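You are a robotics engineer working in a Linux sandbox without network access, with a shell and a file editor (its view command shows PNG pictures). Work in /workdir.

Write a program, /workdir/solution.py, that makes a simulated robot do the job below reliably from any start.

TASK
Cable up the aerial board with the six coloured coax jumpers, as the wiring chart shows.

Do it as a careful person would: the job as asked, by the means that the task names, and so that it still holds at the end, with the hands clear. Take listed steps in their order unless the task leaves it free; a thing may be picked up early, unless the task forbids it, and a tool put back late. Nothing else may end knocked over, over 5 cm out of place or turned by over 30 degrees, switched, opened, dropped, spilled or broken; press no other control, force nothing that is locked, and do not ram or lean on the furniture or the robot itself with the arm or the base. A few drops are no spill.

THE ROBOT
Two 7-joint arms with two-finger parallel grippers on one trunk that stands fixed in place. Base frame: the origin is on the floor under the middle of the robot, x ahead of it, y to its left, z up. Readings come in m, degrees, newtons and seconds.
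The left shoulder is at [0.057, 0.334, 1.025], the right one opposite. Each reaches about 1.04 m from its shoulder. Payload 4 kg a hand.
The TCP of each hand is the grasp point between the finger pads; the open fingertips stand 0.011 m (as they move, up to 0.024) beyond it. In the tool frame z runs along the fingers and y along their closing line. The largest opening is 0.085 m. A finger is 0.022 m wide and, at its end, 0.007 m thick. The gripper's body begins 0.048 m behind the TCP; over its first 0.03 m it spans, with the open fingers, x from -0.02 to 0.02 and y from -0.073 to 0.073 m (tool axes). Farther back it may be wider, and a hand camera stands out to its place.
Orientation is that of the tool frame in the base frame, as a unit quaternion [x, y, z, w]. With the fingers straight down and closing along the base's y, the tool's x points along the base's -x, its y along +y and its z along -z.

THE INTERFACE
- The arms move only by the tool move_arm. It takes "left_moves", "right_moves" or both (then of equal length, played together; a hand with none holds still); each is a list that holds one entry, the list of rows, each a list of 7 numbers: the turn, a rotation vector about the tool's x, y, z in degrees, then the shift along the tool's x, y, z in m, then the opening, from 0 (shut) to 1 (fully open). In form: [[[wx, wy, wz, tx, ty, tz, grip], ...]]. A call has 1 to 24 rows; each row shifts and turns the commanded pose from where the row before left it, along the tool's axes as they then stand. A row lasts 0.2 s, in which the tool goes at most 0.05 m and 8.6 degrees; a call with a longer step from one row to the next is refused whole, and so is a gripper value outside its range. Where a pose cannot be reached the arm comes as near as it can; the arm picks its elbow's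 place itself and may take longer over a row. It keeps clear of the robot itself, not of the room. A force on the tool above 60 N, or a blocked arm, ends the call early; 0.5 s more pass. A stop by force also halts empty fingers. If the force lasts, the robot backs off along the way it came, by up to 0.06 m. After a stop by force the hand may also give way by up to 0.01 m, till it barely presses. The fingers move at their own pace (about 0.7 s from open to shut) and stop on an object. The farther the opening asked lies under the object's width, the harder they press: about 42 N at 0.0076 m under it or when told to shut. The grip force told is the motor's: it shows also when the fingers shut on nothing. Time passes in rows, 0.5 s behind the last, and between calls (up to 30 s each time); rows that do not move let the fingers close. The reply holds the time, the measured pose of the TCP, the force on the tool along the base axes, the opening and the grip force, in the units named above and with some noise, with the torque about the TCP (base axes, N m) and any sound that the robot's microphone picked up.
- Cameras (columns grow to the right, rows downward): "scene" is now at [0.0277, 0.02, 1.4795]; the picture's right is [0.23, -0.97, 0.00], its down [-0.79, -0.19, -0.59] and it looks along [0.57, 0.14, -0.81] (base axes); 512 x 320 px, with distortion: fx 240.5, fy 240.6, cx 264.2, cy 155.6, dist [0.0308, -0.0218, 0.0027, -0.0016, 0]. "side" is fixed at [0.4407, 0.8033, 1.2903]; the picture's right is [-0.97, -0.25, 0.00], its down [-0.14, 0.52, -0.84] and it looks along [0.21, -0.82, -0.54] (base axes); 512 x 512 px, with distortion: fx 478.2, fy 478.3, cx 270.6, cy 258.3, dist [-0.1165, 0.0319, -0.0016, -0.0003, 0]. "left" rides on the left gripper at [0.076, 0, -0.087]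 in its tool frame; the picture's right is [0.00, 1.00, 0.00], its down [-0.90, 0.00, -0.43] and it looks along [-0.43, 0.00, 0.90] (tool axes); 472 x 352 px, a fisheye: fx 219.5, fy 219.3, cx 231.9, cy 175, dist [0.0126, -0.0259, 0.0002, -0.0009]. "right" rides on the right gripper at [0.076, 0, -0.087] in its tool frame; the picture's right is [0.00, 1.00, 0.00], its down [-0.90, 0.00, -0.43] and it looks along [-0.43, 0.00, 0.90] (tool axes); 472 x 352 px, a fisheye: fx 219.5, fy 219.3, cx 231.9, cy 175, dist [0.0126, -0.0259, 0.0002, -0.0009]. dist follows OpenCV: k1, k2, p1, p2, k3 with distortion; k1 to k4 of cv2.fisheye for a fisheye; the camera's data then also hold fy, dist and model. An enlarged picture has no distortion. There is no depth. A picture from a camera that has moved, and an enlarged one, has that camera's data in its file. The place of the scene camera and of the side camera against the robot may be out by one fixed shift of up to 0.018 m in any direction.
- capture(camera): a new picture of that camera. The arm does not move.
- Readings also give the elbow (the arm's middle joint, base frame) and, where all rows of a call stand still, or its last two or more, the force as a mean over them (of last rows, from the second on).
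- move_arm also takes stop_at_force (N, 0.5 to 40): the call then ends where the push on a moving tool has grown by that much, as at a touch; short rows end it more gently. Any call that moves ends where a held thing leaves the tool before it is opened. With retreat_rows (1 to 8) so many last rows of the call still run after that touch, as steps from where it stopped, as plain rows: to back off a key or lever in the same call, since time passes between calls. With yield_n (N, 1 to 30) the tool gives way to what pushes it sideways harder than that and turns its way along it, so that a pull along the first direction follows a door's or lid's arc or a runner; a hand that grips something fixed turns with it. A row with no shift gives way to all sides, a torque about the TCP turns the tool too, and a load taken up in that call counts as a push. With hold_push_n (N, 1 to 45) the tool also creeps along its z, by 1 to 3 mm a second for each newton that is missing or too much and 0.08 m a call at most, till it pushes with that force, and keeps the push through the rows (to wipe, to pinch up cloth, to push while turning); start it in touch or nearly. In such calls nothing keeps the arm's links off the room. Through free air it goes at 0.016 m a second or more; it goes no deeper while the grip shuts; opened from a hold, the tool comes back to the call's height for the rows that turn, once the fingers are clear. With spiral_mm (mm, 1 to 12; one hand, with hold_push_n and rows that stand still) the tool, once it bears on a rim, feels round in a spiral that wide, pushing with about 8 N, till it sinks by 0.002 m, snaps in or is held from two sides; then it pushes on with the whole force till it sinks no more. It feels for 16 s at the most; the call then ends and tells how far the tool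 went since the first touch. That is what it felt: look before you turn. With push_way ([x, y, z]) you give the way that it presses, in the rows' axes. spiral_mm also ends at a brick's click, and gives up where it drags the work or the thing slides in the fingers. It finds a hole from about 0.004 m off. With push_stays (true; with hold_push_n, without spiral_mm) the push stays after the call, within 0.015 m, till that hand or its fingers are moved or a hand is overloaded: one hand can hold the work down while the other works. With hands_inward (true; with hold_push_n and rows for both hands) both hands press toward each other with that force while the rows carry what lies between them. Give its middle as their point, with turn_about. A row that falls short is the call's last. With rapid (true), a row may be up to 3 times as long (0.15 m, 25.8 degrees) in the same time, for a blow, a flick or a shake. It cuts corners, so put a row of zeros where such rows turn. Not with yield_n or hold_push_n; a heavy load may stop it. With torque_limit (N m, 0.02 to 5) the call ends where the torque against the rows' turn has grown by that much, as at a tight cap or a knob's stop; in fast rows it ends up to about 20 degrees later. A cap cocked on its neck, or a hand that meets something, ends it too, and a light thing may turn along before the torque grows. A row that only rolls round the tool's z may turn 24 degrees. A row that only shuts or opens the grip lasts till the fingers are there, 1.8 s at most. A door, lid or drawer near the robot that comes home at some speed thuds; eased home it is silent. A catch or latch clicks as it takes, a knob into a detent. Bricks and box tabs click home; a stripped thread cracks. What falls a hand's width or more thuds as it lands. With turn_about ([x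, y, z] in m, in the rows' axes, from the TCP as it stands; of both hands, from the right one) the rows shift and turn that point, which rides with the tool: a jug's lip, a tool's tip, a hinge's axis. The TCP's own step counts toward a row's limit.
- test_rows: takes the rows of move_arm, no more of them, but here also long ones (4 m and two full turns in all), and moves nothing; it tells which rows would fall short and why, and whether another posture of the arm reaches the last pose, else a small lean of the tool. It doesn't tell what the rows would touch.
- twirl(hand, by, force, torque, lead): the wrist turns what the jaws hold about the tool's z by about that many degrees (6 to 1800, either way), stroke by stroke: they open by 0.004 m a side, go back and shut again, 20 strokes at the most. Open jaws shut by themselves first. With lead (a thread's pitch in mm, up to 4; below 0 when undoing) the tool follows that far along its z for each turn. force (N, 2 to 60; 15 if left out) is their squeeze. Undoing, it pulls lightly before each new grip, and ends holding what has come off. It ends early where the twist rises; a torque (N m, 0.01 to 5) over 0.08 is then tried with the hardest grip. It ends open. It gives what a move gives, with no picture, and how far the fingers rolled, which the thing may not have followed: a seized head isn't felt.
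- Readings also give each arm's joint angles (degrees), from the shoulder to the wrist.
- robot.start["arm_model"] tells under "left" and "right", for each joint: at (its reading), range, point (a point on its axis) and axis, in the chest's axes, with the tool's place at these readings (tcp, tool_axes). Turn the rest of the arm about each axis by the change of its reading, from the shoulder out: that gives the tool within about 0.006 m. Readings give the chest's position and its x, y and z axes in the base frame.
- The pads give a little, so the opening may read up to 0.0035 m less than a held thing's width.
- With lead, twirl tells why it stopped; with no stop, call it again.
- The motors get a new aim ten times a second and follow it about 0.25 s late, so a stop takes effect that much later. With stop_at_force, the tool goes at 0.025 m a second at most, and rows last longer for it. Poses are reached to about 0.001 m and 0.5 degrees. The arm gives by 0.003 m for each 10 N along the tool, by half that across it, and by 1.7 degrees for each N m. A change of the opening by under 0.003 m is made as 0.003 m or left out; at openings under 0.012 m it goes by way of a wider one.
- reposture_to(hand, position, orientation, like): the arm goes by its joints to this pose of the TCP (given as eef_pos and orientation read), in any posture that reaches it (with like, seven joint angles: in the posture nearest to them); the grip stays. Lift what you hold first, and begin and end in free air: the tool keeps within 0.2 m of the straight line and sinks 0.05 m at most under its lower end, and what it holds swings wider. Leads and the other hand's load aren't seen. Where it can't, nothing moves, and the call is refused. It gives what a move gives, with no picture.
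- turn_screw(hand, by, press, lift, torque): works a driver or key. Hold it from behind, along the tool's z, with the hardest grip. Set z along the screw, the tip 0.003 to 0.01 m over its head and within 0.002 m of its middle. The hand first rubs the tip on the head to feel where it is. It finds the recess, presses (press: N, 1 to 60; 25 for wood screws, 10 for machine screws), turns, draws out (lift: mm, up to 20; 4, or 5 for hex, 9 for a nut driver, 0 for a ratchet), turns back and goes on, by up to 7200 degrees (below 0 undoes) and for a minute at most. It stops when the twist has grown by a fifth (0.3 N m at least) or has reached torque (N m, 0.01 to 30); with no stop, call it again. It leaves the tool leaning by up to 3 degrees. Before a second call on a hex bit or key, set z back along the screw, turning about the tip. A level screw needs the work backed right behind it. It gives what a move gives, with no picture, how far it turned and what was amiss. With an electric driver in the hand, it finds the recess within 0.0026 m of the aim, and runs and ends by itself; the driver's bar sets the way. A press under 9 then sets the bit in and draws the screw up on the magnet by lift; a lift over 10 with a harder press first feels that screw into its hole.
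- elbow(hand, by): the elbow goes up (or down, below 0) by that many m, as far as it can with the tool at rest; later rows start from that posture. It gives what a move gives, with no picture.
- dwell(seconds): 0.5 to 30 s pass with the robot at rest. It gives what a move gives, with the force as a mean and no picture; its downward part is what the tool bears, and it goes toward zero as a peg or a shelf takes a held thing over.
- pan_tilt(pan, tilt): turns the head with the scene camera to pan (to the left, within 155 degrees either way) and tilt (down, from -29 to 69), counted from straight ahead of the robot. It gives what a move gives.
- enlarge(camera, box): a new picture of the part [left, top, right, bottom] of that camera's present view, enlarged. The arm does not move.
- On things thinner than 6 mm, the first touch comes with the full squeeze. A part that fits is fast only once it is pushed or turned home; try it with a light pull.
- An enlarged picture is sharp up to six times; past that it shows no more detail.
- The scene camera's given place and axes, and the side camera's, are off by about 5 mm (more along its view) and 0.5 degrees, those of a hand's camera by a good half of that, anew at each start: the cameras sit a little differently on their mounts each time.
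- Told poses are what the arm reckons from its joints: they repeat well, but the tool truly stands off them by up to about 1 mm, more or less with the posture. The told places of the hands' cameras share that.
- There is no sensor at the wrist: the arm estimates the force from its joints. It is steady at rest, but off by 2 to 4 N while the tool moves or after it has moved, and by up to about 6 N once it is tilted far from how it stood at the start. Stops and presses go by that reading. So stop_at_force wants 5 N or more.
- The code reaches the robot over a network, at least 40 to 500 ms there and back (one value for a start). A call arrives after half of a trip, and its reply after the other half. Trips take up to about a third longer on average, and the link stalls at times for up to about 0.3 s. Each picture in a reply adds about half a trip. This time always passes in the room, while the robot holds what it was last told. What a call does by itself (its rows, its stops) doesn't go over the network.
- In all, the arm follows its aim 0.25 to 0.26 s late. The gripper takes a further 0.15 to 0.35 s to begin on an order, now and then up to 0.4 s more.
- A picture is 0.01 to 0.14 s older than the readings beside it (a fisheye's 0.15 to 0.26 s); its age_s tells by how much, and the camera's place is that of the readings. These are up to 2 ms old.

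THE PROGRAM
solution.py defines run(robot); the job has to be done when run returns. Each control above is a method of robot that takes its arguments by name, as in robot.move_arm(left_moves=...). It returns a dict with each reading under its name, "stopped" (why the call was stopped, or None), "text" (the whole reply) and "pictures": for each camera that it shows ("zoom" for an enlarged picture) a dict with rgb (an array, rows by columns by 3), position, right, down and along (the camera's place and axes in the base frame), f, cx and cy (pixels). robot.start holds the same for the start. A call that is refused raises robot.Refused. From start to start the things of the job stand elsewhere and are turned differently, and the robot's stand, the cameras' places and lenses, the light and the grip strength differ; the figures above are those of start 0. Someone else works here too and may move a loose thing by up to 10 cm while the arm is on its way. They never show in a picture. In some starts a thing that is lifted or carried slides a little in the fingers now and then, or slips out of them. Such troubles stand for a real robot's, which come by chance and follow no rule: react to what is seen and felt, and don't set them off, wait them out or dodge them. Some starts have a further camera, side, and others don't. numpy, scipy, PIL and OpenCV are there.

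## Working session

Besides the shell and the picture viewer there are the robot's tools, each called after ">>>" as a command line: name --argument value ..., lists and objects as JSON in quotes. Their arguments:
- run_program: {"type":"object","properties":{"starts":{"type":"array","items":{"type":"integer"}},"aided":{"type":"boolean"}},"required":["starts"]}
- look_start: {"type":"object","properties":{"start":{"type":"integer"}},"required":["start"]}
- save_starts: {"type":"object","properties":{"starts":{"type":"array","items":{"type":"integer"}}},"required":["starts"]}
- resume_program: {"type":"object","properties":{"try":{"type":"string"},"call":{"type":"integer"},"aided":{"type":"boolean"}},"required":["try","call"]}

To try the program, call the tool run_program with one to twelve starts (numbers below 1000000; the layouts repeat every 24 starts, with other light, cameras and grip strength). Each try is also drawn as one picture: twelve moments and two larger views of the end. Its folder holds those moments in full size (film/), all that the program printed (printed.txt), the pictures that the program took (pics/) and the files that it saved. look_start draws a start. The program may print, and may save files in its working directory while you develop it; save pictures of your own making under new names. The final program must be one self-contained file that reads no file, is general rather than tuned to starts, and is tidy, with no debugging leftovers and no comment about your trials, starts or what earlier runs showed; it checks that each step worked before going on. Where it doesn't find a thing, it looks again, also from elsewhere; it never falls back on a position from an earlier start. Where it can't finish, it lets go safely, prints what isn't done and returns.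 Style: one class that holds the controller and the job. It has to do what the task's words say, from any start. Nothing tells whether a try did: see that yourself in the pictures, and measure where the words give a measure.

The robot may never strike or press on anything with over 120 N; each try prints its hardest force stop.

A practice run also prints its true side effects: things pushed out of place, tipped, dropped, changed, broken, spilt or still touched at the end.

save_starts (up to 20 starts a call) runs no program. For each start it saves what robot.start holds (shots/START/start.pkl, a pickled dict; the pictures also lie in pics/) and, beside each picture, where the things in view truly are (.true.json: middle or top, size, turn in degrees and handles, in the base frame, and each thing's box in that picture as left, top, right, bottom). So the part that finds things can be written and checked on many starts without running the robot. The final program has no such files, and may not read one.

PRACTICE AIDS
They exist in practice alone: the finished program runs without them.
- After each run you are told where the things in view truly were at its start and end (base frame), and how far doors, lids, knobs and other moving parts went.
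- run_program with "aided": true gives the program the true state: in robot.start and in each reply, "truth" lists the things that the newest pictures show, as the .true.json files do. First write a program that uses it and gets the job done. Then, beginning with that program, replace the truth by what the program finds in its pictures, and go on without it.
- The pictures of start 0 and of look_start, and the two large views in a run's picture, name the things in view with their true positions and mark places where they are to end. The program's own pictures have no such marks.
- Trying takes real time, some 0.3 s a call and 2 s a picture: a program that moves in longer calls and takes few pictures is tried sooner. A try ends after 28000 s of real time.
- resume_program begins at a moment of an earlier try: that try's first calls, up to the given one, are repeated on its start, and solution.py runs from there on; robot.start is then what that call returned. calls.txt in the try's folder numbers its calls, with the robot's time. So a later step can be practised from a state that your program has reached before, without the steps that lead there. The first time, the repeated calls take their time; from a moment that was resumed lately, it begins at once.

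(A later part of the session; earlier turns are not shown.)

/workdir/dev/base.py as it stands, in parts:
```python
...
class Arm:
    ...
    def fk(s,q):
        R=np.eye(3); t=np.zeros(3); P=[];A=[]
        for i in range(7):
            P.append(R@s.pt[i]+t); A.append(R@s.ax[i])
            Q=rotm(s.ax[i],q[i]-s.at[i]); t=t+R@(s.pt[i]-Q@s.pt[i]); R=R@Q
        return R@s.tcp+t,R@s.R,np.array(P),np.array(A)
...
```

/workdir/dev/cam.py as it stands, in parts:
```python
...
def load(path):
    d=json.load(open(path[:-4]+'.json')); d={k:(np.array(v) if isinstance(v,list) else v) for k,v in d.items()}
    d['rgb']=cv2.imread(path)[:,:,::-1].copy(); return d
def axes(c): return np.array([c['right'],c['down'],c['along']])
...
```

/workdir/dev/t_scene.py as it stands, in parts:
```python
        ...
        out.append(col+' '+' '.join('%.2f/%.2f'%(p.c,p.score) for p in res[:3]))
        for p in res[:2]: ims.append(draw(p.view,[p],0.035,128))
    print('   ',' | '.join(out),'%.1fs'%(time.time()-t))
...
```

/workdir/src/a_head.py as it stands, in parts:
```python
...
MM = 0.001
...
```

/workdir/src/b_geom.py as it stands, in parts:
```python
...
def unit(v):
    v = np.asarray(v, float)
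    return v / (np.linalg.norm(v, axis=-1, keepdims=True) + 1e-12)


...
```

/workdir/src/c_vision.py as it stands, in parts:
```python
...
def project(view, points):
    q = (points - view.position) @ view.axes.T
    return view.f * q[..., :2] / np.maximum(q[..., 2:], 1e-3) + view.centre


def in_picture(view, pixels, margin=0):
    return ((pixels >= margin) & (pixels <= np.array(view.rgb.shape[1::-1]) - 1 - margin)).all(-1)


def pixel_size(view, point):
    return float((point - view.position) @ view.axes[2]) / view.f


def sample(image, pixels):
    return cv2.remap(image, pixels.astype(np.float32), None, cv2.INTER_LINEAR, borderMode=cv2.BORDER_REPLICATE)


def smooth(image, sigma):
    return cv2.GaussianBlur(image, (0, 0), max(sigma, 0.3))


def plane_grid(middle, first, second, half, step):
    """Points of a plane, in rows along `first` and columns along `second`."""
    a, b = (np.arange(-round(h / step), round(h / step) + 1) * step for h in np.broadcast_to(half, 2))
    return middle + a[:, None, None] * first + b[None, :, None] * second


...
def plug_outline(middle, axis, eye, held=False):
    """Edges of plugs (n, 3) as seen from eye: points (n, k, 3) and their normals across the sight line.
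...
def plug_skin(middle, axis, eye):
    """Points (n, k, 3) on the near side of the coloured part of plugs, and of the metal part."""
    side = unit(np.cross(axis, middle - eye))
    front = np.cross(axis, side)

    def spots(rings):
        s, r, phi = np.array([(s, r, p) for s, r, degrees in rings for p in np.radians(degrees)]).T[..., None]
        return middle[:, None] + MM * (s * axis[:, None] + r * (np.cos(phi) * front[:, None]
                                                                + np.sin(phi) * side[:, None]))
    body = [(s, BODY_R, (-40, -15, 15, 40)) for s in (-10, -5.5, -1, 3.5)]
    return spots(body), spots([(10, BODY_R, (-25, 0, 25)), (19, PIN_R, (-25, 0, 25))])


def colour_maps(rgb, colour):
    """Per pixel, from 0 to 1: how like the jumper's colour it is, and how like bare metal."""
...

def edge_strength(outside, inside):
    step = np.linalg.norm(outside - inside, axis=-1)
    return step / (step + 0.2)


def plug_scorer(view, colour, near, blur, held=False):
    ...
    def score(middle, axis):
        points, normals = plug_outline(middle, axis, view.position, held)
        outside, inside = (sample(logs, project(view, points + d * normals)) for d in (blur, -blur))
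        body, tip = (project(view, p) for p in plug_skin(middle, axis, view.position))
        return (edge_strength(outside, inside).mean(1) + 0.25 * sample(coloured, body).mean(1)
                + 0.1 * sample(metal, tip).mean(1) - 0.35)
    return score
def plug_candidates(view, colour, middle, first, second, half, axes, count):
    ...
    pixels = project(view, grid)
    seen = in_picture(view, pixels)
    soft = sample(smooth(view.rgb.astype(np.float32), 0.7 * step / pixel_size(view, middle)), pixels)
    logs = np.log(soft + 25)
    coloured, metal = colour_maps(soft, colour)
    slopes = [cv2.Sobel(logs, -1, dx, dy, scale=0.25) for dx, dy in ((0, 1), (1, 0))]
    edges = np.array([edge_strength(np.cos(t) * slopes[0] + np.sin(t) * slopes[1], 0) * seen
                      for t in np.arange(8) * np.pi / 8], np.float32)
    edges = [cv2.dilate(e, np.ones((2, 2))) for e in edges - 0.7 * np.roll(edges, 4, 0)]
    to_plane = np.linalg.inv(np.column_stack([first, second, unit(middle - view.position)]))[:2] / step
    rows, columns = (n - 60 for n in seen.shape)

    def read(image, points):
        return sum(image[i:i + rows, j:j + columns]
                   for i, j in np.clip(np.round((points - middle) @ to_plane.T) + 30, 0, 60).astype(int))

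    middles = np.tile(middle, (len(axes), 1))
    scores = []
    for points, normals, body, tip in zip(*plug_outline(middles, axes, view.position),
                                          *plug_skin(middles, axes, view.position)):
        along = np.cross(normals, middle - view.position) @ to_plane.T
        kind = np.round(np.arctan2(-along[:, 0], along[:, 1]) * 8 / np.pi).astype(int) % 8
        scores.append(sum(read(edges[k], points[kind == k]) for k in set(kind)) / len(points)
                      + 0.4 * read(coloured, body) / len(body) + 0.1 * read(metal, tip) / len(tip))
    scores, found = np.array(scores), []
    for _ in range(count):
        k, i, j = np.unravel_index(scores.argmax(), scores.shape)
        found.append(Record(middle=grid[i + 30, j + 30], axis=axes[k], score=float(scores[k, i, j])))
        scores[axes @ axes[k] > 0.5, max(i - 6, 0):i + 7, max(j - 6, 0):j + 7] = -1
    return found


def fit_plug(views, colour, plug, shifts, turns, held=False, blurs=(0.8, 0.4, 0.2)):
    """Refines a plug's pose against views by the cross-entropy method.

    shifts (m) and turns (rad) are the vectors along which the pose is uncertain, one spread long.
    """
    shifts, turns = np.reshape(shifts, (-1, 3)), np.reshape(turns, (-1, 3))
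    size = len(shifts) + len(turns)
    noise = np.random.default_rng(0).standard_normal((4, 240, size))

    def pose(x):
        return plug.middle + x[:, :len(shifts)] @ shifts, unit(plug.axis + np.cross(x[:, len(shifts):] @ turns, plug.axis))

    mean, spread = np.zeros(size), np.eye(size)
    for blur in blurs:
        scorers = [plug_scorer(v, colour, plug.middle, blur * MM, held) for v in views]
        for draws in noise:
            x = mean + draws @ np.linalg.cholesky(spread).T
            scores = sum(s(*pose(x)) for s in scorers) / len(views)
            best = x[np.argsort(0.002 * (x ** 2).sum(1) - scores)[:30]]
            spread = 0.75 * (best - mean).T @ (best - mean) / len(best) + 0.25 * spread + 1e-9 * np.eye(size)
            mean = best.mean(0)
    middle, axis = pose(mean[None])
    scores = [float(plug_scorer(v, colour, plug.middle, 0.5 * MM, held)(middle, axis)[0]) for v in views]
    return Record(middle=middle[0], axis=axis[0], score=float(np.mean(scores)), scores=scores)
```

View /workdir/v/m.png

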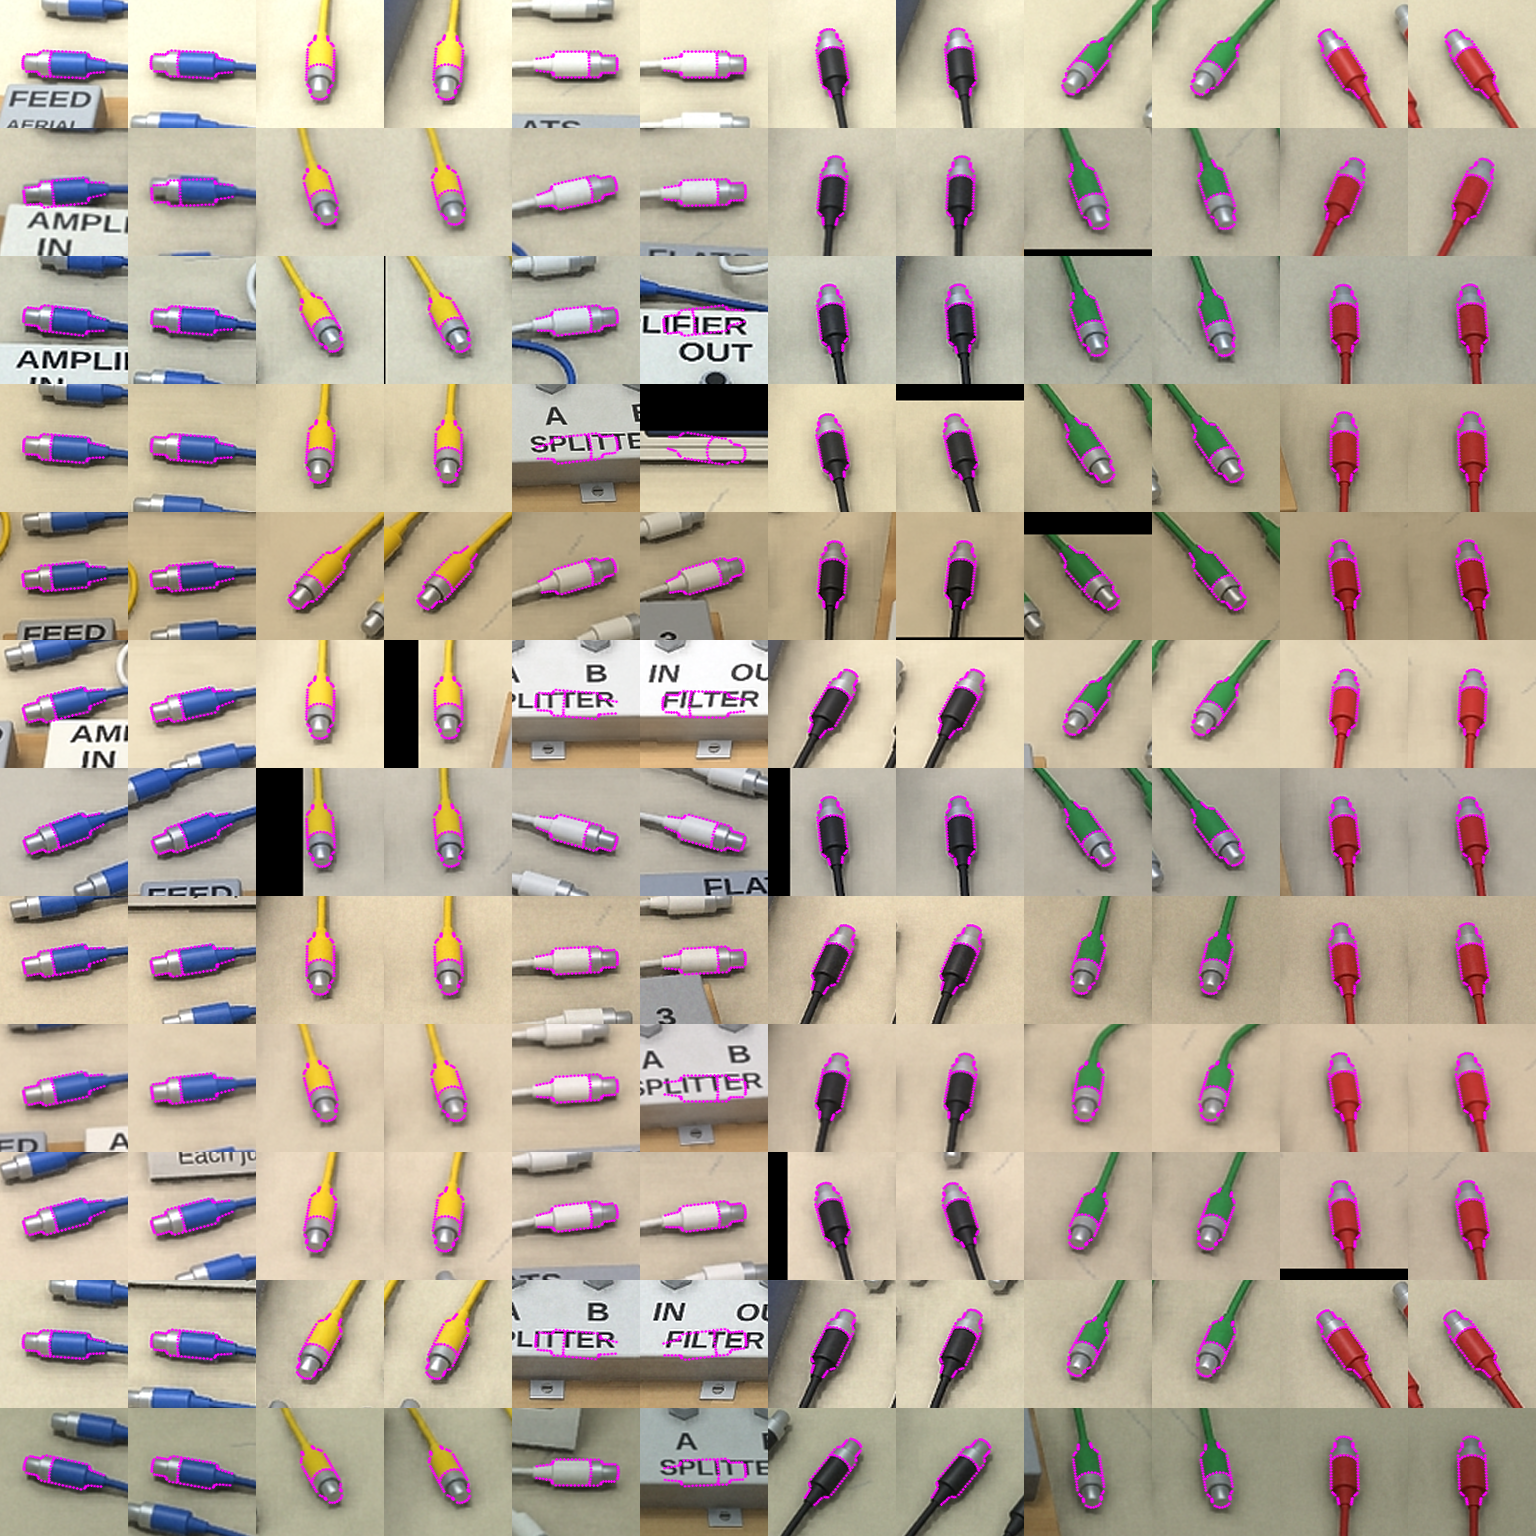

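```bash
cd /workdir && python - <<'EOF'
import re
p='src/c_vision.py'; s=open(p).read()
s=s.replace("body = [(s, BODY_R, (-40, -15, 15, 40)) for s in (-10, -5.5, -1, 3.5)]","body = [(s, BODY_R, (-60, -20, 20, 60)) for s in (-9.5, -7, -4.5, -2, 0.5, 3)]")
s=s.replace("""        return (edge_strength(outside, inside).mean(1) + 0.25 * sample(coloured, body).mean(1)
                + 0.1 * sample(metal, tip).mean(1) - 0.35)""","""        skin = sample(logs, body)
        return (edge_strength(outside, inside).mean(1) - 0.5 * edge_strength(skin[:, 4:], skin[:, :-4]).mean(1)
                + 0.25 * sample(coloured, body).mean(1) + 0.1 * sample(metal, tip).mean(1) - 0.25)""")
s=s.replace("""    edges = [cv2.dilate(e, np.ones((2, 2))) for e in edges - 0.7 * np.roll(edges, 4, 0)]
""","""    clean = [smooth(cv2.dilate(e, np.ones((3, 3))) + e, 0.5) / 2 for e in edges - 0.7 * np.roll(edges, 4, 0)]
""")
s=s.replace("""        scores.append(sum(read(edges[k], points[kind == k]) for k in set(kind)) / len(points)
                      + 0.4 * read(coloured, body) / len(body) + 0.1 * read(metal, tip) / len(tip))""",
"""        plain = 0.4 * coloured - 0.6 * edges[(kind[0] + 4) % 8]
        scores.append(sum(read(clean[k], points[kind == k]) for k in set(kind)) / len(points)
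                      + read(plain, body) / len(body) + 0.1 * read(metal, tip) / len(tip))""")
open(p,'w').write(s)
EOF
sed -i 's/for p in res\[:2\]: ims.append(draw(p.view,\[p\],0.035,128))/ims+=[draw(p.view,[p],0.035,128) for p in res[:3]] if col=="white" else []/' dev/t_scene.py; python dev/t_scene.py | grep -v '^[0-9]' | cut -c1-230; grep -n "" runs/009_start0/printed.txt | sed -n 1,60p | cut -c1-220
```

```text
    blue 0.77/0.66 0.74/0.65 | yellow 0.75/0.59 0.75/0.59 0.55/0.51 | white 0.89/0.67 0.92/0.67 0.87/0.55 | black 0.79/0.68 0.81/0.67 0.77/0.42 | green 0.76/0.63 0.73/0.61 0.55/0.51 | red 0.87/0.67 0.87/0.65 0.55/0.51 1.4s
    blue 0.84/0.63 0.82/0.61 0.60/0.28 | yellow 0.74/0.51 0.69/0.47 | white 0.84/0.65 0.90/0.65 0.87/0.57 | black 0.81/0.70 0.77/0.44 0.77/0.44 | green 0.88/0.60 0.87/0.56 | red 0.85/0.63 0.83/0.61 0.50/0.40 1.3s
    blue 0.85/0.66 0.83/0.66 0.66/0.34 | yellow 0.70/0.59 0.79/0.58 | white 0.89/0.70 0.85/0.70 0.83/0.61 | black 0.82/0.73 0.84/0.72 0.79/0.49 | green 0.88/0.62 0.87/0.62 | red 0.81/0.71 0.80/0.67 0.50/0.45 1.4s
    blue 0.83/0.65 0.84/0.65 0.63/0.33 | yellow 0.80/0.66 0.76/0.63 | white 0.85/0.68 0.85/0.66 0.90/0.56 | black 0.81/0.76 0.81/0.76 0.78/0.41 | green 0.82/0.67 0.81/0.66 0.52/0.53 | red 0.80/0.71 0.78/0.68 0.52/0.53 1.4s
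    blue 0.77/0.66 0.72/0.65 0.64/0.33 | yellow 0.84/0.73 0.83/0.69 | white 0.90/0.73 0.95/0.72 0.88/0.61 | black 0.83/0.78 0.79/0.74 | green 0.84/0.67 0.81/0.67 | red 0.94/0.72 0.91/0.70 0.55/0.48 1.3s
    blue 0.86/0.68 0.86/0.67 0.62/0.34 | yellow 0.73/0.61 0.70/0.59 0.50/0.45 | white 0.90/0.70 0.89/0.70 0.89/0.68 | black 0.78/0.49 0.81/0.42 0.78/0.40 | green 0.58/0.67 0.83/0.65 0.50/0.45 | red 0.83/0.74 0.78/0.73 1.4s
    blue 0.86/0.72 0.73/0.71 0.64/0.33 | yellow 0.54/0.63 0.71/0.60 | white 0.86/0.68 0.92/0.68 0.84/0.56 | black 0.82/0.76 0.81/0.51 0.82/0.45 | green 0.87/0.69 0.87/0.68 0.51/0.47 | red 0.89/0.72 0.90/0.69 1.4s
    blue 0.81/0.64 0.83/0.64 0.63/0.30 | yellow 0.73/0.66 0.74/0.62 0.48/0.46 | white 0.88/0.71 0.87/0.69 0.86/0.53 | black 0.78/0.70 0.76/0.68 0.78/0.45 | green 0.78/0.58 0.81/0.58 0.46/0.48 | red 0.94/0.70 0.92/0.67 0.46/0.48 1.
    blue 0.80/0.64 0.80/0.62 0.63/0.30 | yellow 0.77/0.52 0.75/0.51 | white 0.82/0.67 0.89/0.65 0.85/0.40 | black 0.84/0.69 0.94/0.68 0.79/0.39 | green 0.70/0.55 0.69/0.52 0.55/0.49 | red 0.89/0.66 0.90/0.64 1.4s
    blue 0.87/0.66 0.80/0.66 0.62/0.32 | yellow 0.76/0.62 0.79/0.60 | white 0.88/0.70 0.87/0.69 0.89/0.62 | black 0.84/0.75 0.89/0.73 | green 0.77/0.58 0.77/0.58 0.59/0.52 | red 0.83/0.69 0.84/0.67 1.4s
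    blue 0.83/0.68 0.81/0.67 | yellow 0.83/0.68 0.80/0.68 0.46/0.48 | white 0.84/0.68 0.81/0.66 0.82/0.56 | black 0.79/0.70 0.80/0.69 0.77/0.45 | green 0.82/0.64 0.80/0.62 0.47/0.47 | red 0.84/0.65 0.86/0.65 0.49/0.45 1.4s
    blue 0.84/0.64 0.78/0.63 0.69/0.38 | yellow 0.77/0.54 0.77/0.51 | white 0.93/0.73 0.85/0.66 0.82/0.41 | black 0.89/0.67 0.88/0.67 0.81/0.42 | green 0.80/0.60 0.80/0.58 0.63/0.34 | red 0.77/0.66 0.73/0.63 0.53/0.48 1.4s
1:left err [-0.9  0.5  1. ] [ 0.2 -0.3 -0.1] F [-2.6, -0.2, 0.1] gap 0.014 t 29.9
2:{'name': 'black coax plug', 'centre': [0.603, 0.07, 0.93], 'size': [0.014, 0.014, 0.044], 'yaw': -32.0, 'tilt': 8, 'foot_top_z': [0.907, 0.953]}
3:right jump [-14.  11.   5. 111. -54.  61. -72.] [-15.  11.   4. 111. -54.  61. -72.] err [0.4 0.1 0.1] [ 0.1 -0.1 -0.1] dt 8.6 None
4:right err [-0.2  0.1  0.2] [ 0.2  0.1 -0. ] F [-1.3, -0.8, -1.8] gap 0.0424 t 40.8
5:right err [ 0.1 -1.   0.2] [0.3 0.1 0. ] F [0.1, -0.4, -1.5] gap 0.0424 t 43.5
6:right err [-0.2  0.1  0.4] [ 0.2  0.1 -0. ] F [0.0, 0.2, -1.6] gap 0.014 t 46.3
7:[{'name': 'black coax plug', 'centre': [0.607, 0.078, 0.932], 'size': [0.014, 0.014, 0.044], 'yaw': -34.0, 'tilt': 10, 'foot_top_z': [0.909, 0.955]}, {'name': 'black coax plug', 'centre': [0.639, 0.102, 1.09], 'size': 
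8:[array([0.607, 0.078, 0.932]), array([0.639, 0.102, 1.09 ])]
9:{'right': array([-0.00736169,  0.00032524,  0.01520657]), 'left': array([-4.74802124e-03, -2.19220090e-05,  2.09987098e-02])}
10:left err [-0.1  0.2  1.5] [-0.2 -0.3 -0.1] [-11.2, 51.9, 1.3, 64.7, -45.9, 79.6, -62.3] None
11:right err [0.1 0.7 0.3] [ 0.   0.3 -0. ] [89.9, 62.9, 71.2, 81.4, -64.6, 32.9, -173.4] None
12:left err [ 0.4 -0.5  2. ] [-0.2 -0.4 -0. ] [-11.6, 58.9, 0.3, 67.8, -47.2, 72.1, -55.1] None
13:right err [ 0.6 -0.2  0.4] [0.2 0.1 0.2] [88.2, 65.9, 64.6, 83.7, -70.1, 25.3, -168.9] None
14:left err [ 0.3 -0.5  1.6] [-0.2 -0.3 -0.1] F [-0.5, -1.7, 1.4] gap 0.014 t 54.4
15:left err [ 0.3 -0.5  1.6] [-0.2 -0.3 -0.1] F [-0.5, -1.3, 2.1] gap 0.014 t 55.9
16:0.001 : [13.4, 53.8]
17:left err [ 0.3 -0.4  1.6] [-0.2 -0.3 -0.1] F [-0.7, -1.3, 1.8] gap 0.014 t 56.9
18:-0.001 : [13.4, 53.8]
19:left err [0.3 0.1 2.4] [-0.2 -0.3 -0.1] F [-1.4, 0.0, 1.5] gap 0.014 t 57.9
20:-0.003 : [13.4, 53.8]
21:left err [0.2 0.1 3.5] [-0.2 -0.3 -0.1] F [-2.7, 1.2, 3.9] gap 0.014 t 58.9
22:-0.005 : [13.4, 53.8]
23:left err [ 0.3 -0.   4.5] [-0.2 -0.3 -0.1] F [-3.0, 1.4, 5.2] gap 0.014 t 59.8
24:-0.007 : [13.4, 53.8]
25:left err [0.3 0.1 6.1] [-0.2 -0.3 -0.1] F [-4.4, 1.9, 8.8] gap 0.014 t 60.8
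26:-0.009000000000000001 : [13.4, 53.8]
27:left err [0.4 0.3 7.9] [-0.3 -0.4 -0.3] F [-5.0, 2.0, 10.3] gap 0.014 t 61.8
28:-0.011 : [13.4, 53.8]
29:left err [0.5 0.3 8.3] [-0.3 -0.4 -0.3] F [-5.5, 2.0, 11.2] gap 0.014 t 62.8
30:-0.013000000000000001 : [13.4, 53.8]
31:left err [0.5 0.4 9.9] [-0.4 -0.5 -0.3] F [-6.0, 2.3, 12.9] gap 0.014 t 63.8
32:-0.015 : [13.4, 53.8]
33:[{'name': 'black coax plug', 'centre': [0.582, 0.218, 0.853], 'size': [0.014, 0.014, 0.044], 'yaw': -74.0, 'tilt': 10, 'foot_top_z': [0.83, 0.876]}, {'name': 'black coax plug', 'centre': [0.661, 0.216, 0.808], 'size':
34:left err [0.5 0.2 3.8] [-0.2 -0.3 -0.1] F [-2.7, 0.8, 4.4] gap 0.014 t 65.2
35:left err [0.4 0.2 3.9] [-0.2 -0.3 -0.1] F [-1.2, -1.0, 0.5] gap 0.0292 t 67.2
36:left err [ 0.  -0.5  2.3] [-0.  -0.3  0. ] F [-1.2, -2.9, -1.0] gap 0.0292 t 68.4
37:[{'name': 'black coax plug', 'centre': [0.582, 0.218, 0.853], 'size': [0.014, 0.014, 0.044], 'yaw': -74.0, 'tilt': 10, 'foot_top_z': [0.83, 0.876]}, {'name': 'black coax plug', 'centre': [0.663, 0.217, 0.808], 'size':
38:left err [ 0.  -0.4  2. ] [-0.1 -0.4 -0. ] F [-3.6, -1.6, -1.2] gap 0.0292 t 70.2
39:right err [-0.1 -0.3  0.2] [ 0.1 -0.1  0.1] F [-1.3, -0.4, 0.2] gap 0.014 t 71.8
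40:right err [-0.4 -0.  -0.1] [ 0.1 -0.1  0.1] F [-1.5, -1.5, -0.2] gap 0.014 t 73.2
41:0.001 : [13.4, 53.8]
42:right err [-0.3 -0.1  0.6] [ 0.1 -0.1  0.1] F [-1.0, 0.3, 0.3] gap 0.014 t 74.2
43:-0.001 : [13.4, 53.8]
44:right err [-0.2  0.1  2.3] [ 0.1 -0.1  0.1] F [-1.8, -0.6, 3.4] gap 0.014 t 75.2
45:-0.003 : [13.4, 53.8]
46:right err [-0.2  0.2  4.2] [ 0.1 -0.4  0.1] F [-2.7, -1.2, 5.9] gap 0.014 t 76.2
47:-0.005 : [13.4, 53.8]
48:right err [-0.2  0.4  6.1] [ 0.2 -0.5 -0. ] F [-3.8, -2.0, 8.3] gap 0.014 t 77.2
49:-0.007 : [13.4, 53.8]
50:right err [0.  0.6 8.1] [ 0.2 -0.7 -0. ] F [-4.8, -2.8, 10.7] gap 0.014 t 78.1
51:-0.009000000000000001 : [13.4, 53.8]
52:right err [ 0.   0.7 10.1] [ 0.3 -0.7  0.1] F [-5.6, -2.6, 13.1] gap 0.014 t 79.1
53:-0.011 : [13.4, 53.8]
54:right err [ 0.   0.8 12. ] [ 0.3 -0.8  0. ] F [-6.4, -3.2, 15.2] gap 0.014 t 80.1
55:-0.013000000000000001 : [13.4, 53.8]
56:right err [ 0.1  1.  13.9] [ 0.5 -1.1  0.1] F [-7.4, -4.1, 17.6] gap 0.014 t 81.1
57:-0.015 : [13.4, 53.8]
58:[{'name': 'black coax plug', 'centre': [0.582, 0.219, 0.812], 'size': [0.014, 0.014, 0.044], 'yaw': -74.0, 'tilt': 11, 'foot_top_z': [0.789, 0.835]}, {'name': 'black coax plug', 'centre': [0.663, 0.217, 0.808], 'size'
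59:right err [0.3 1.3 7.8] [ 0.3 -0.6  0.1] F [-5.3, -1.1, 10.5] gap 0.014 t 82.5
60:right err [0.1 1.3 7.7] [ 0.3 -0.6  0.1] F [0.0, -0.1, 0.9] gap 0.0292 t 85.0
```

View /workdir/v/m.png

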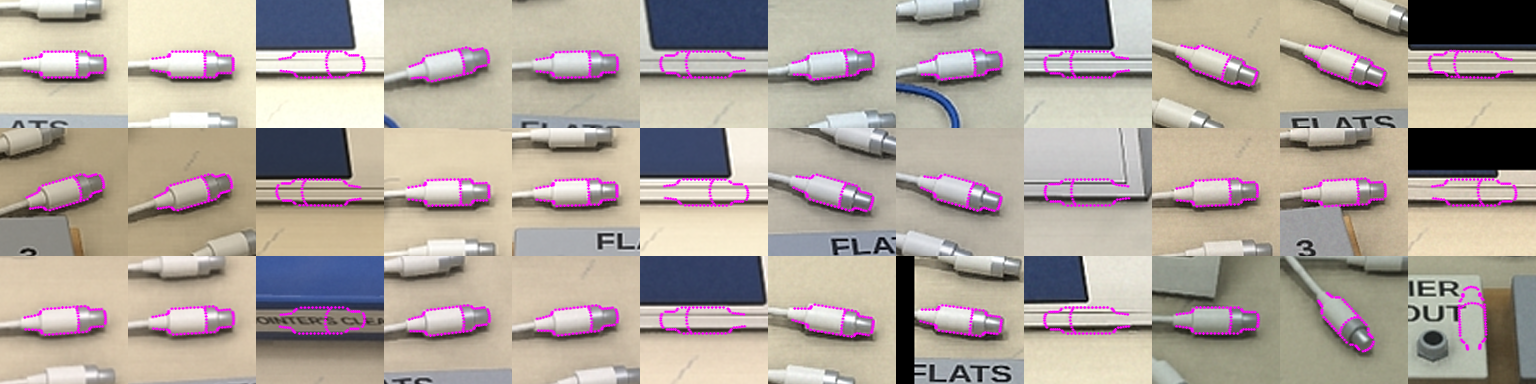

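```bash
cd /workdir && python - <<'EOF'
p='src/c_vision.py'; s=open(p).read()
a=s.index("def edge_strength"); b=s.index("def fit_plug")
s=s[:a]+'''def contrast(step):
    """Saturates the size of a step in log colour."""
    return step / (step + 0.2)


def outline_fit(edges):
    """One figure from the edge strengths along an outline, which needs both flanks and cross edges."""
    return np.sqrt(np.maximum(np.mean(edges[:-ARC_POINTS], 0) * np.mean(edges[-ARC_POINTS:], 0), 0))


def plug_scorer(view, colour, near, blur, held=False):
    """A function that rates plug poses (n, 3), (n, 3) against a view, blurred by so many metres."""
    blur = max(blur, 0.6 * pixel_size(view, near))
    soft = smooth(view.rgb.astype(np.float32), 0.8 * blur / pixel_size(view, near))
    logs = np.log(soft + 25)
    coloured, metal = colour_maps(soft, colour)

    def step(pixels, by):
        return np.linalg.norm(sample(logs, pixels + by) - sample(logs, pixels - by), axis=-1)

    def score(middle, axis):
        points, normals = plug_outline(middle, axis, view.position, held)
        pixels = project(view, points)
        out = project(view, points + blur * normals) - pixels
        edges = contrast(np.maximum(step(pixels, out) - step(pixels, out[..., ::-1] * [1, -1]), 0))
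        body, tip = (project(view, p) for p in plug_skin(middle, axis, view.position))
        rough = contrast(step((body[:, 4:] + body[:, :-4]) / 2, (body[:, 4:] - body[:, :-4]) / 2))
        return (outline_fit(edges.T) - 0.4 * rough.mean(1) + 0.25 * sample(coloured, body).mean(1)
                + 0.1 * sample(metal, tip).mean(1) - 0.25)
    return score


def plug_candidates(view, colour, middle, first, second, half, axes, count):
    """The likeliest plug poses with their middles on a plane and their axes out of a list."""
    step, rim = 1 * MM, 36
    grid = plane_grid(middle, first, second, np.add(half, rim * step), step)
    pixels = project(view, grid)
    soft = sample(smooth(view.rgb.astype(np.float32), 0.7 * step / pixel_size(view, middle)), pixels)
    coloured, metal = colour_maps(soft, colour)
    slopes = [cv2.Sobel(np.log(soft + 25), -1, dx, dy, scale=0.25) for dx, dy in ((0, 1), (1, 0))]
    steps = np.array([np.linalg.norm(np.cos(t) * slopes[0] + np.sin(t) * slopes[1], axis=-1)
                      for t in np.arange(8) * np.pi / 8], np.float32) * in_picture(view, pixels)
    edges = contrast(np.maximum(steps - np.roll(steps, 4, 0), 0))
    wide = [(cv2.dilate(e, np.ones((3, 3))) + e) / 2 for e in edges]
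    to_plane = np.linalg.inv(np.column_stack([first, second, unit(middle - view.position)]))[:2] / step
    rows, columns = (n - 2 * rim for n in grid.shape[:2])

    def read(image, point):
        i, j = np.clip(np.round(to_plane @ (point - middle)) + rim, 0, 2 * rim).astype(int)
        return image[i:i + rows, j:j + columns]

    middles = np.tile(middle, (len(axes), 1))
    scores = []
    for points, normals, body, tip in zip(*plug_outline(middles, axes, view.position),
                                          *plug_skin(middles, axes, view.position)):
        along = np.cross(normals, middle - view.position) @ to_plane.T
        kinds = np.round(np.arctan2(-along[:, 0], along[:, 1]) * 8 / np.pi).astype(int) % 8
        plain = 0.3 * coloured - 0.5 * edges[(kinds[0] + 4) % 8]
        scores.append(outline_fit([read(wide[k], p) for k, p in zip(kinds, points)])
                      + sum(read(plain, p) for p in body) / len(body)
                      + 0.1 * sum(read(metal, p) for p in tip) / len(tip))
    scores, found = np.array(scores), []
    for _ in range(count):
        k, i, j = np.unravel_index(scores.argmax(), scores.shape)
        found.append(Record(middle=grid[i + rim, j + rim], axis=axes[k], score=float(scores[k, i, j])))
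        scores[axes @ axes[k] > 0.5, max(i - 6, 0):i + 7, max(j - 6, 0):j + 7] = -1
    return found


'''+s[b:]
open(p,'w').write(s)
p='src/a_head.py'; s=open(p).read()
s+="ARC_POINTS = 26  # so many points of a plug's outline lie on its cross edges\n"
open(p,'w').write(s)
EOF
python dev/t_scene.py | grep -v '^[0-9]' | cut -c1-250
```

```text
    blue 0.84/0.58 0.88/0.57 0.81/0.49 | yellow 0.81/0.49 0.86/0.48 0.76/0.47 | white 0.88/0.58 0.95/0.58 0.85/0.57 | black 0.98/0.66 0.99/0.64 0.73/0.37 | green 0.87/0.51 0.86/0.50 0.81/0.49 | red 0.95/0.63 0.95/0.61 0.81/0.49 2.1s
    blue 0.88/0.50 0.91/0.49 0.76/0.45 | yellow 0.76/0.45 0.77/0.44 0.82/0.40 | white 0.85/0.58 0.90/0.54 0.83/0.48 | black 0.98/0.68 1.00/0.67 0.83/0.27 | green 0.91/0.48 0.76/0.45 0.89/0.45 | red 1.00/0.60 1.00/0.57 0.76/0.45 2.0s
    blue 0.94/0.57 0.97/0.54 0.78/0.46 | yellow 0.80/0.46 0.90/0.46 0.78/0.46 | white 0.95/0.61 0.95/0.61 0.90/0.43 | black 1.05/0.71 1.06/0.67 0.87/0.33 | green 0.92/0.49 0.92/0.48 0.78/0.46 | red 1.01/0.65 0.98/0.62 0.78/0.46 2.1s
    blue 0.93/0.55 0.91/0.54 0.79/0.50 | yellow 0.90/0.53 0.89/0.50 0.79/0.50 | white 0.90/0.54 0.90/0.53 0.87/0.52 | black 1.01/0.73 1.01/0.73 | green 0.91/0.52 0.89/0.51 0.79/0.50 | red 1.01/0.67 0.99/0.64 0.79/0.50 2.1s
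    blue 0.90/0.58 0.89/0.57 0.81/0.55 | yellow 0.93/0.62 0.91/0.58 0.81/0.55 | white 0.97/0.67 0.91/0.66 0.95/0.50 | black 1.06/0.76 0.99/0.72 | green 0.81/0.55 0.88/0.55 0.87/0.55 | red 1.04/0.70 1.02/0.68 0.81/0.55 2.0s
    blue 0.96/0.57 0.95/0.55 0.76/0.48 | yellow 0.86/0.50 0.76/0.48 0.76/0.48 | white 0.89/0.59 0.87/0.58 0.89/0.57 | black 0.98/0.68 0.94/0.67 0.77/0.47 | green 0.80/0.55 0.93/0.53 0.76/0.48 | red 1.01/0.72 1.01/0.71 0.76/0.48 2.0s
    blue 0.87/0.59 0.83/0.59 0.74/0.51 | yellow 0.74/0.51 0.86/0.51 0.85/0.49 | white 0.86/0.55 0.91/0.55 0.86/0.43 | black 1.01/0.75 1.02/0.73 0.88/0.31 | green 0.93/0.55 0.95/0.54 0.74/0.51 | red 0.99/0.69 0.99/0.65 2.0s
    blue 0.97/0.54 0.96/0.52 0.75/0.43 | yellow 0.73/0.54 0.90/0.51 0.71/0.46 | white 0.91/0.64 0.89/0.59 0.84/0.43 | black 0.94/0.67 0.92/0.64 0.75/0.43 | green 0.89/0.47 0.91/0.47 0.71/0.46 | red 1.05/0.67 1.02/0.63 0.71/0.46 2.1s
    blue 0.92/0.51 0.89/0.48 0.76/0.46 | yellow 0.76/0.46 0.76/0.45 0.86/0.43 | white 0.88/0.54 0.86/0.53 0.87/0.49 | black 0.97/0.66 1.04/0.66 | green 0.76/0.46 0.76/0.45 0.79/0.44 | red 0.97/0.62 0.98/0.61 0.76/0.46 1.9s
    blue 0.91/0.54 0.84/0.54 0.78/0.51 | yellow 0.78/0.51 0.86/0.50 0.80/0.49 | white 0.96/0.61 0.94/0.59 0.87/0.55 | black 0.99/0.73 1.02/0.71 | green 0.78/0.51 0.80/0.49 0.84/0.47 | red 0.94/0.66 0.96/0.64 0.80/0.49 2.0s
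    blue 0.92/0.60 0.92/0.58 0.70/0.43 | yellow 0.94/0.54 0.94/0.53 0.70/0.43 | white 0.87/0.57 0.88/0.54 0.89/0.36 | black 0.98/0.65 0.95/0.65 | green 0.85/0.50 0.85/0.48 0.70/0.43 | red 0.91/0.60 0.91/0.57 0.70/0.43 2.0s
    blue 0.72/0.55 0.90/0.55 0.72/0.43 | yellow 0.72/0.43 0.86/0.43 0.72/0.43 | white 0.94/0.64 0.86/0.56 0.82/0.38 | black 1.01/0.65 1.00/0.64 | green 0.87/0.48 0.88/0.48 0.72/0.43 | red 1.00/0.63 0.94/0.59 0.72/0.43 2.1s
```

```bash
cd /workdir && python - <<'EOF'
p='src/c_vision.py'; s=open(p).read()
s=s.replace("""        return (outline_fit(edges.T) - 0.4 * rough.mean(1) + 0.25 * sample(coloured, body).mean(1)
                + 0.1 * sample(metal, tip).mean(1) - 0.25)""","""        return plug_fit(edges.T, rough.T, sample(coloured, body).T, sample(metal, tip).T)""")
s=s.replace("""        plain = 0.3 * coloured - 0.5 * edges[(kinds[0] + 4) % 8]
        scores.append(outline_fit([read(wide[k], p) for k, p in zip(kinds, points)])
                      + sum(read(plain, p) for p in body) / len(body)
                      + 0.1 * sum(read(metal, p) for p in tip) / len(tip))""","""        scores.append(plug_fit([read(wide[k], p) for k, p in zip(kinds, points)],
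                               [read(edges[(kinds[0] + 4) % 8], p) for p in body],
                               [read(coloured, p) for p in body], [read(metal, p) for p in tip]))""")
a=s.index("def outline_fit"); b=s.index("def plug_scorer")
s=s[:a]+'''def plug_fit(edges, rough, coloured, metal):
    """One figure from a plug's samples: flanks and cross edges both show, the body is plain and coloured."""
    flanks, arcs, rough, coloured, metal = (
        sum(x) / len(x) for x in (edges[:-ARC_POINTS], edges[-ARC_POINTS:], rough, coloured, metal))
    return (np.sqrt(np.maximum(flanks * arcs, 0)) - 0.6 * rough + 0.1 * metal) * (0.3 + 0.7 * coloured)


'''+s[b:]
open(p,'w').write(s)
EOF
python dev/t_scene.py | grep -v '^[0-9]' | sed 's/0\.[0-9]*\///g' | cut -c1-250
```

```text
    blue 0.54 0.53 | yellow 0.45 0.45 | white 0.57 0.56 0.39 | black 0.56 0.53 0.31 | green 0.48 0.47 0.21 | red 0.60 0.58 0.21 1.8s
    blue 0.46 0.44 0.16 | yellow 0.37 0.33 | white 0.57 0.52 0.37 | black 0.63 0.63 | green 0.46 0.42 | red 0.56 0.53 0.20 1.8s
    blue 0.53 0.50 0.21 | yellow 0.44 0.43 | white 0.60 0.60 0.37 | black 0.65 0.63 0.26 | green 0.46 0.44 | red 0.62 0.59 1.8s
    blue 0.52 0.51 0.18 | yellow 0.51 0.49 | white 0.53 0.51 0.39 | black 0.69 0.69 | green 0.50 0.49 0.21 | red 0.65 0.61 0.21 1.8s
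    blue 0.52 0.51 | yellow 0.61 0.55 | white 0.66 0.65 0.40 | black 0.70 0.66 | green 0.51 0.50 | red 0.67 0.65 0.23 1.8s
    blue 0.53 0.50 | yellow 0.47 0.47 0.21 | white 0.58 0.56 0.39 | black 0.60 0.58 | green 0.52 0.50 | red 0.69 0.68 1.9s
    blue 0.56 0.56 | yellow 0.49 0.47 | white 0.54 0.53 0.40 | black 0.72 0.70 0.25 | green 0.52 0.52 0.22 | red 0.65 0.62 2.0s
    blue 0.50 0.46 0.16 | yellow 0.52 0.47 0.20 | white 0.62 0.57 0.39 | black 0.61 0.58 0.27 | green 0.44 0.43 0.20 | red 0.64 0.60 0.20 2.0s
    blue 0.48 0.46 0.14 | yellow 0.41 0.37 | white 0.53 0.52 0.35 | black 0.61 0.60 | green 0.41 0.38 0.20 | red 0.60 0.58 1.8s
    blue 0.50 0.50 | yellow 0.48 0.46 | white 0.60 0.58 0.38 | black 0.66 0.66 | green 0.44 0.43 0.21 | red 0.64 0.61 1.8s
    blue 0.56 0.54 | yellow 0.51 0.51 0.19 | white 0.55 0.53 0.30 | black 0.61 0.59 | green 0.47 0.45 0.19 | red 0.56 0.54 0.19 1.8s
    blue 0.52 0.51 0.21 | yellow 0.39 0.37 | white 0.63 0.55 0.33 | black 0.60 0.60 | green 0.45 0.45 0.23 | red 0.59 0.55 0.19 2.0s
```

View /workdir/v/m.png

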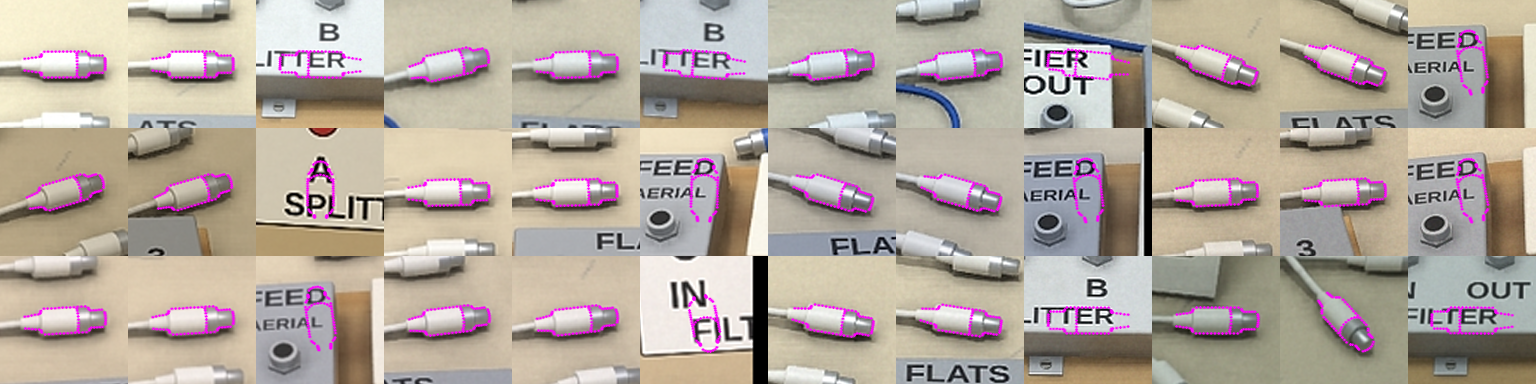

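```bash
cd /workdir && cat > dev/t_kin.py <<'EOF'
exec(open('/workdir/dev/base.py').read())
np.set_printoptions(precision=4,suppress=True,linewidth=200)
s=pickle.load(open('shots/0/start.pkl','rb'))
for h in ('left','right'):
    A=Arm(s,h); p,R,P,X=A.fk(np.zeros(7)); print(h,p,'\n',R,'\n',np.c_[P,X])
for k,v in s['pictures'].items(): print(k,{a:b for a,b in v.items() if a!='rgb'})
EOF
python dev/t_kin.py; python -c "
import pickle
S=pickle.load(open('/workdir/runs/012_start0/store.pkl','rb'))
for t,r in S[:2]: print(t,list(r.keys()),{k:{a:b for a,b in v.items() if a!='rgb'} for k,v in r['pictures'].items()})"
```

```text
left [0.06   0.3287 2.0696] 
 [[-1.     -0.0004 -0.0001]
 [ 0.0004 -1.      0.    ]
 [-0.0001  0.      1.    ]] 
 [[ 0.06    0.3301  0.8965  0.      0.     -1.    ]
 [ 0.06    0.3355  1.0249  0.0003  1.      0.    ]
 [ 0.0601  0.3418  1.2353 -0.      0.      1.    ]
 [ 0.06    0.3354  1.4457  0.0002  1.     -0.    ]
 [ 0.06    0.3291  1.6541 -0.     -0.      1.    ]
 [ 0.06    0.3289  1.7601  0.0003  1.      0.0001]
 [ 0.06    0.3287  1.9275 -0.0001  0.      1.    ]]
right [ 0.0598 -0.3286  2.0695] 
 [[-1.     -0.0004  0.    ]
 [ 0.0004 -1.      0.0001]
 [ 0.      0.0001  1.    ]] 
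 [[ 0.0598 -0.3299  0.8965  0.      0.      1.    ]
 [ 0.0597 -0.3353  1.0249  0.0003  1.      0.    ]
 [ 0.0598 -0.3417  1.2353 -0.0001 -0.     -1.    ]
 [ 0.0598 -0.3353  1.4457  0.0004  1.     -0.    ]
 [ 0.0598 -0.3289  1.6541  0.     -0.     -1.    ]
 [ 0.0599 -0.3288  1.76    0.0004  1.     -0.    ]
 [ 0.0598 -0.3286  1.9274 -0.     -0.0001 -1.    ]]
scene {'position': array([0.0277, 0.02  , 1.4795]), 'right': array([ 0.2315, -0.9728,  0.    ]), 'down': array([-0.7851, -0.1868, -0.5905]), 'along': array([ 0.5744,  0.1367, -0.8071]), 'f': 240.5, 'cx': 264.2, 'cy': 155.6, 'fy': 240.6, 'dist': array([ 0.0308, -0.0218,  0.0027, -0.0016,  0.    ]), 'model': 'radial', 'age_s': 0.043}
right {'position': array([ 0.371 , -0.6042,  1.1596]), 'right': array([ 0.0015,  1.    , -0.0005]), 'down': array([ 0.903 , -0.001 ,  0.4296]), 'along': array([ 0.4296, -0.0011, -0.903 ]), 'f': 219.5, 'cx': 231.9, 'cy': 175.0, 'fy': 219.3, 'dist': array([ 0.0126, -0.0259,  0.0002, -0.0009]), 'model': 'fisheye', 'age_s': 0.24}
left {'position': array([0.3826, 0.291 , 1.1763]), 'right': array([ 0.0032,  1.    , -0.0006]), 'down': array([ 0.9032, -0.0027,  0.4293]), 'along': array([ 0.4293, -0.0019, -0.9032]), 'f': 219.5, 'cx': 231.9, 'cy': 175.0, 'fy': 219.3, 'dist': array([ 0.0126, -0.0259,  0.0002, -0.0009]), 'model': 'fisheye', 'age_s': 0.237}
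side {'position': array([0.4407, 0.8033, 1.2903]), 'right': array([-0.9671, -0.2545,  0.    ]), 'down': array([-0.1363,  0.5179, -0.8445]), 'along': array([ 0.2149, -0.8167, -0.5356]), 'f': 478.2, 'cx': 270.6, 'cy': 258.3, 'fy': 478.3, 'dist': array([-0.1165,  0.0319, -0.0016, -0.0003,  0.    ]), 'model': 'radial', 'age_s': 0.046}
scene ['stopped', 'text', 'taken', 'pictures'] {'scene': {'position': array([ 3.8300e-02, -1.0000e-04,  1.4901e+00]), 'right': array([-0.0013, -1.    ,  0.    ]), 'down': array([-0.7322,  0.0009, -0.6811]), 'along': array([ 0.6811, -0.0009, -0.7322]), 'f': 240.5, 'cx': 264.2, 'cy': 155.6, 'fy': 240.6, 'dist': array([ 0.0308, -0.0218,  0.0027, -0.0016,  0.    ]), 'model': 'radial', 'age_s': 0.026}}
tile ['stopped', 'text', '5.10 times; it has an f, cx and cy of its own', 'pictures'] {'zoom': {'position': array([ 3.8300e-02, -1.0000e-04,  1.4901e+00]), 'right': array([-0.0013, -1.    ,  0.    ]), 'down': array([-0.7322,  0.0009, -0.6811]), 'along': array([ 0.6811, -0.0009, -0.7322]), 'f': 1225.4, 'cx': 751.2, 'cy': -6.0, 'age_s': 0.021}}
```

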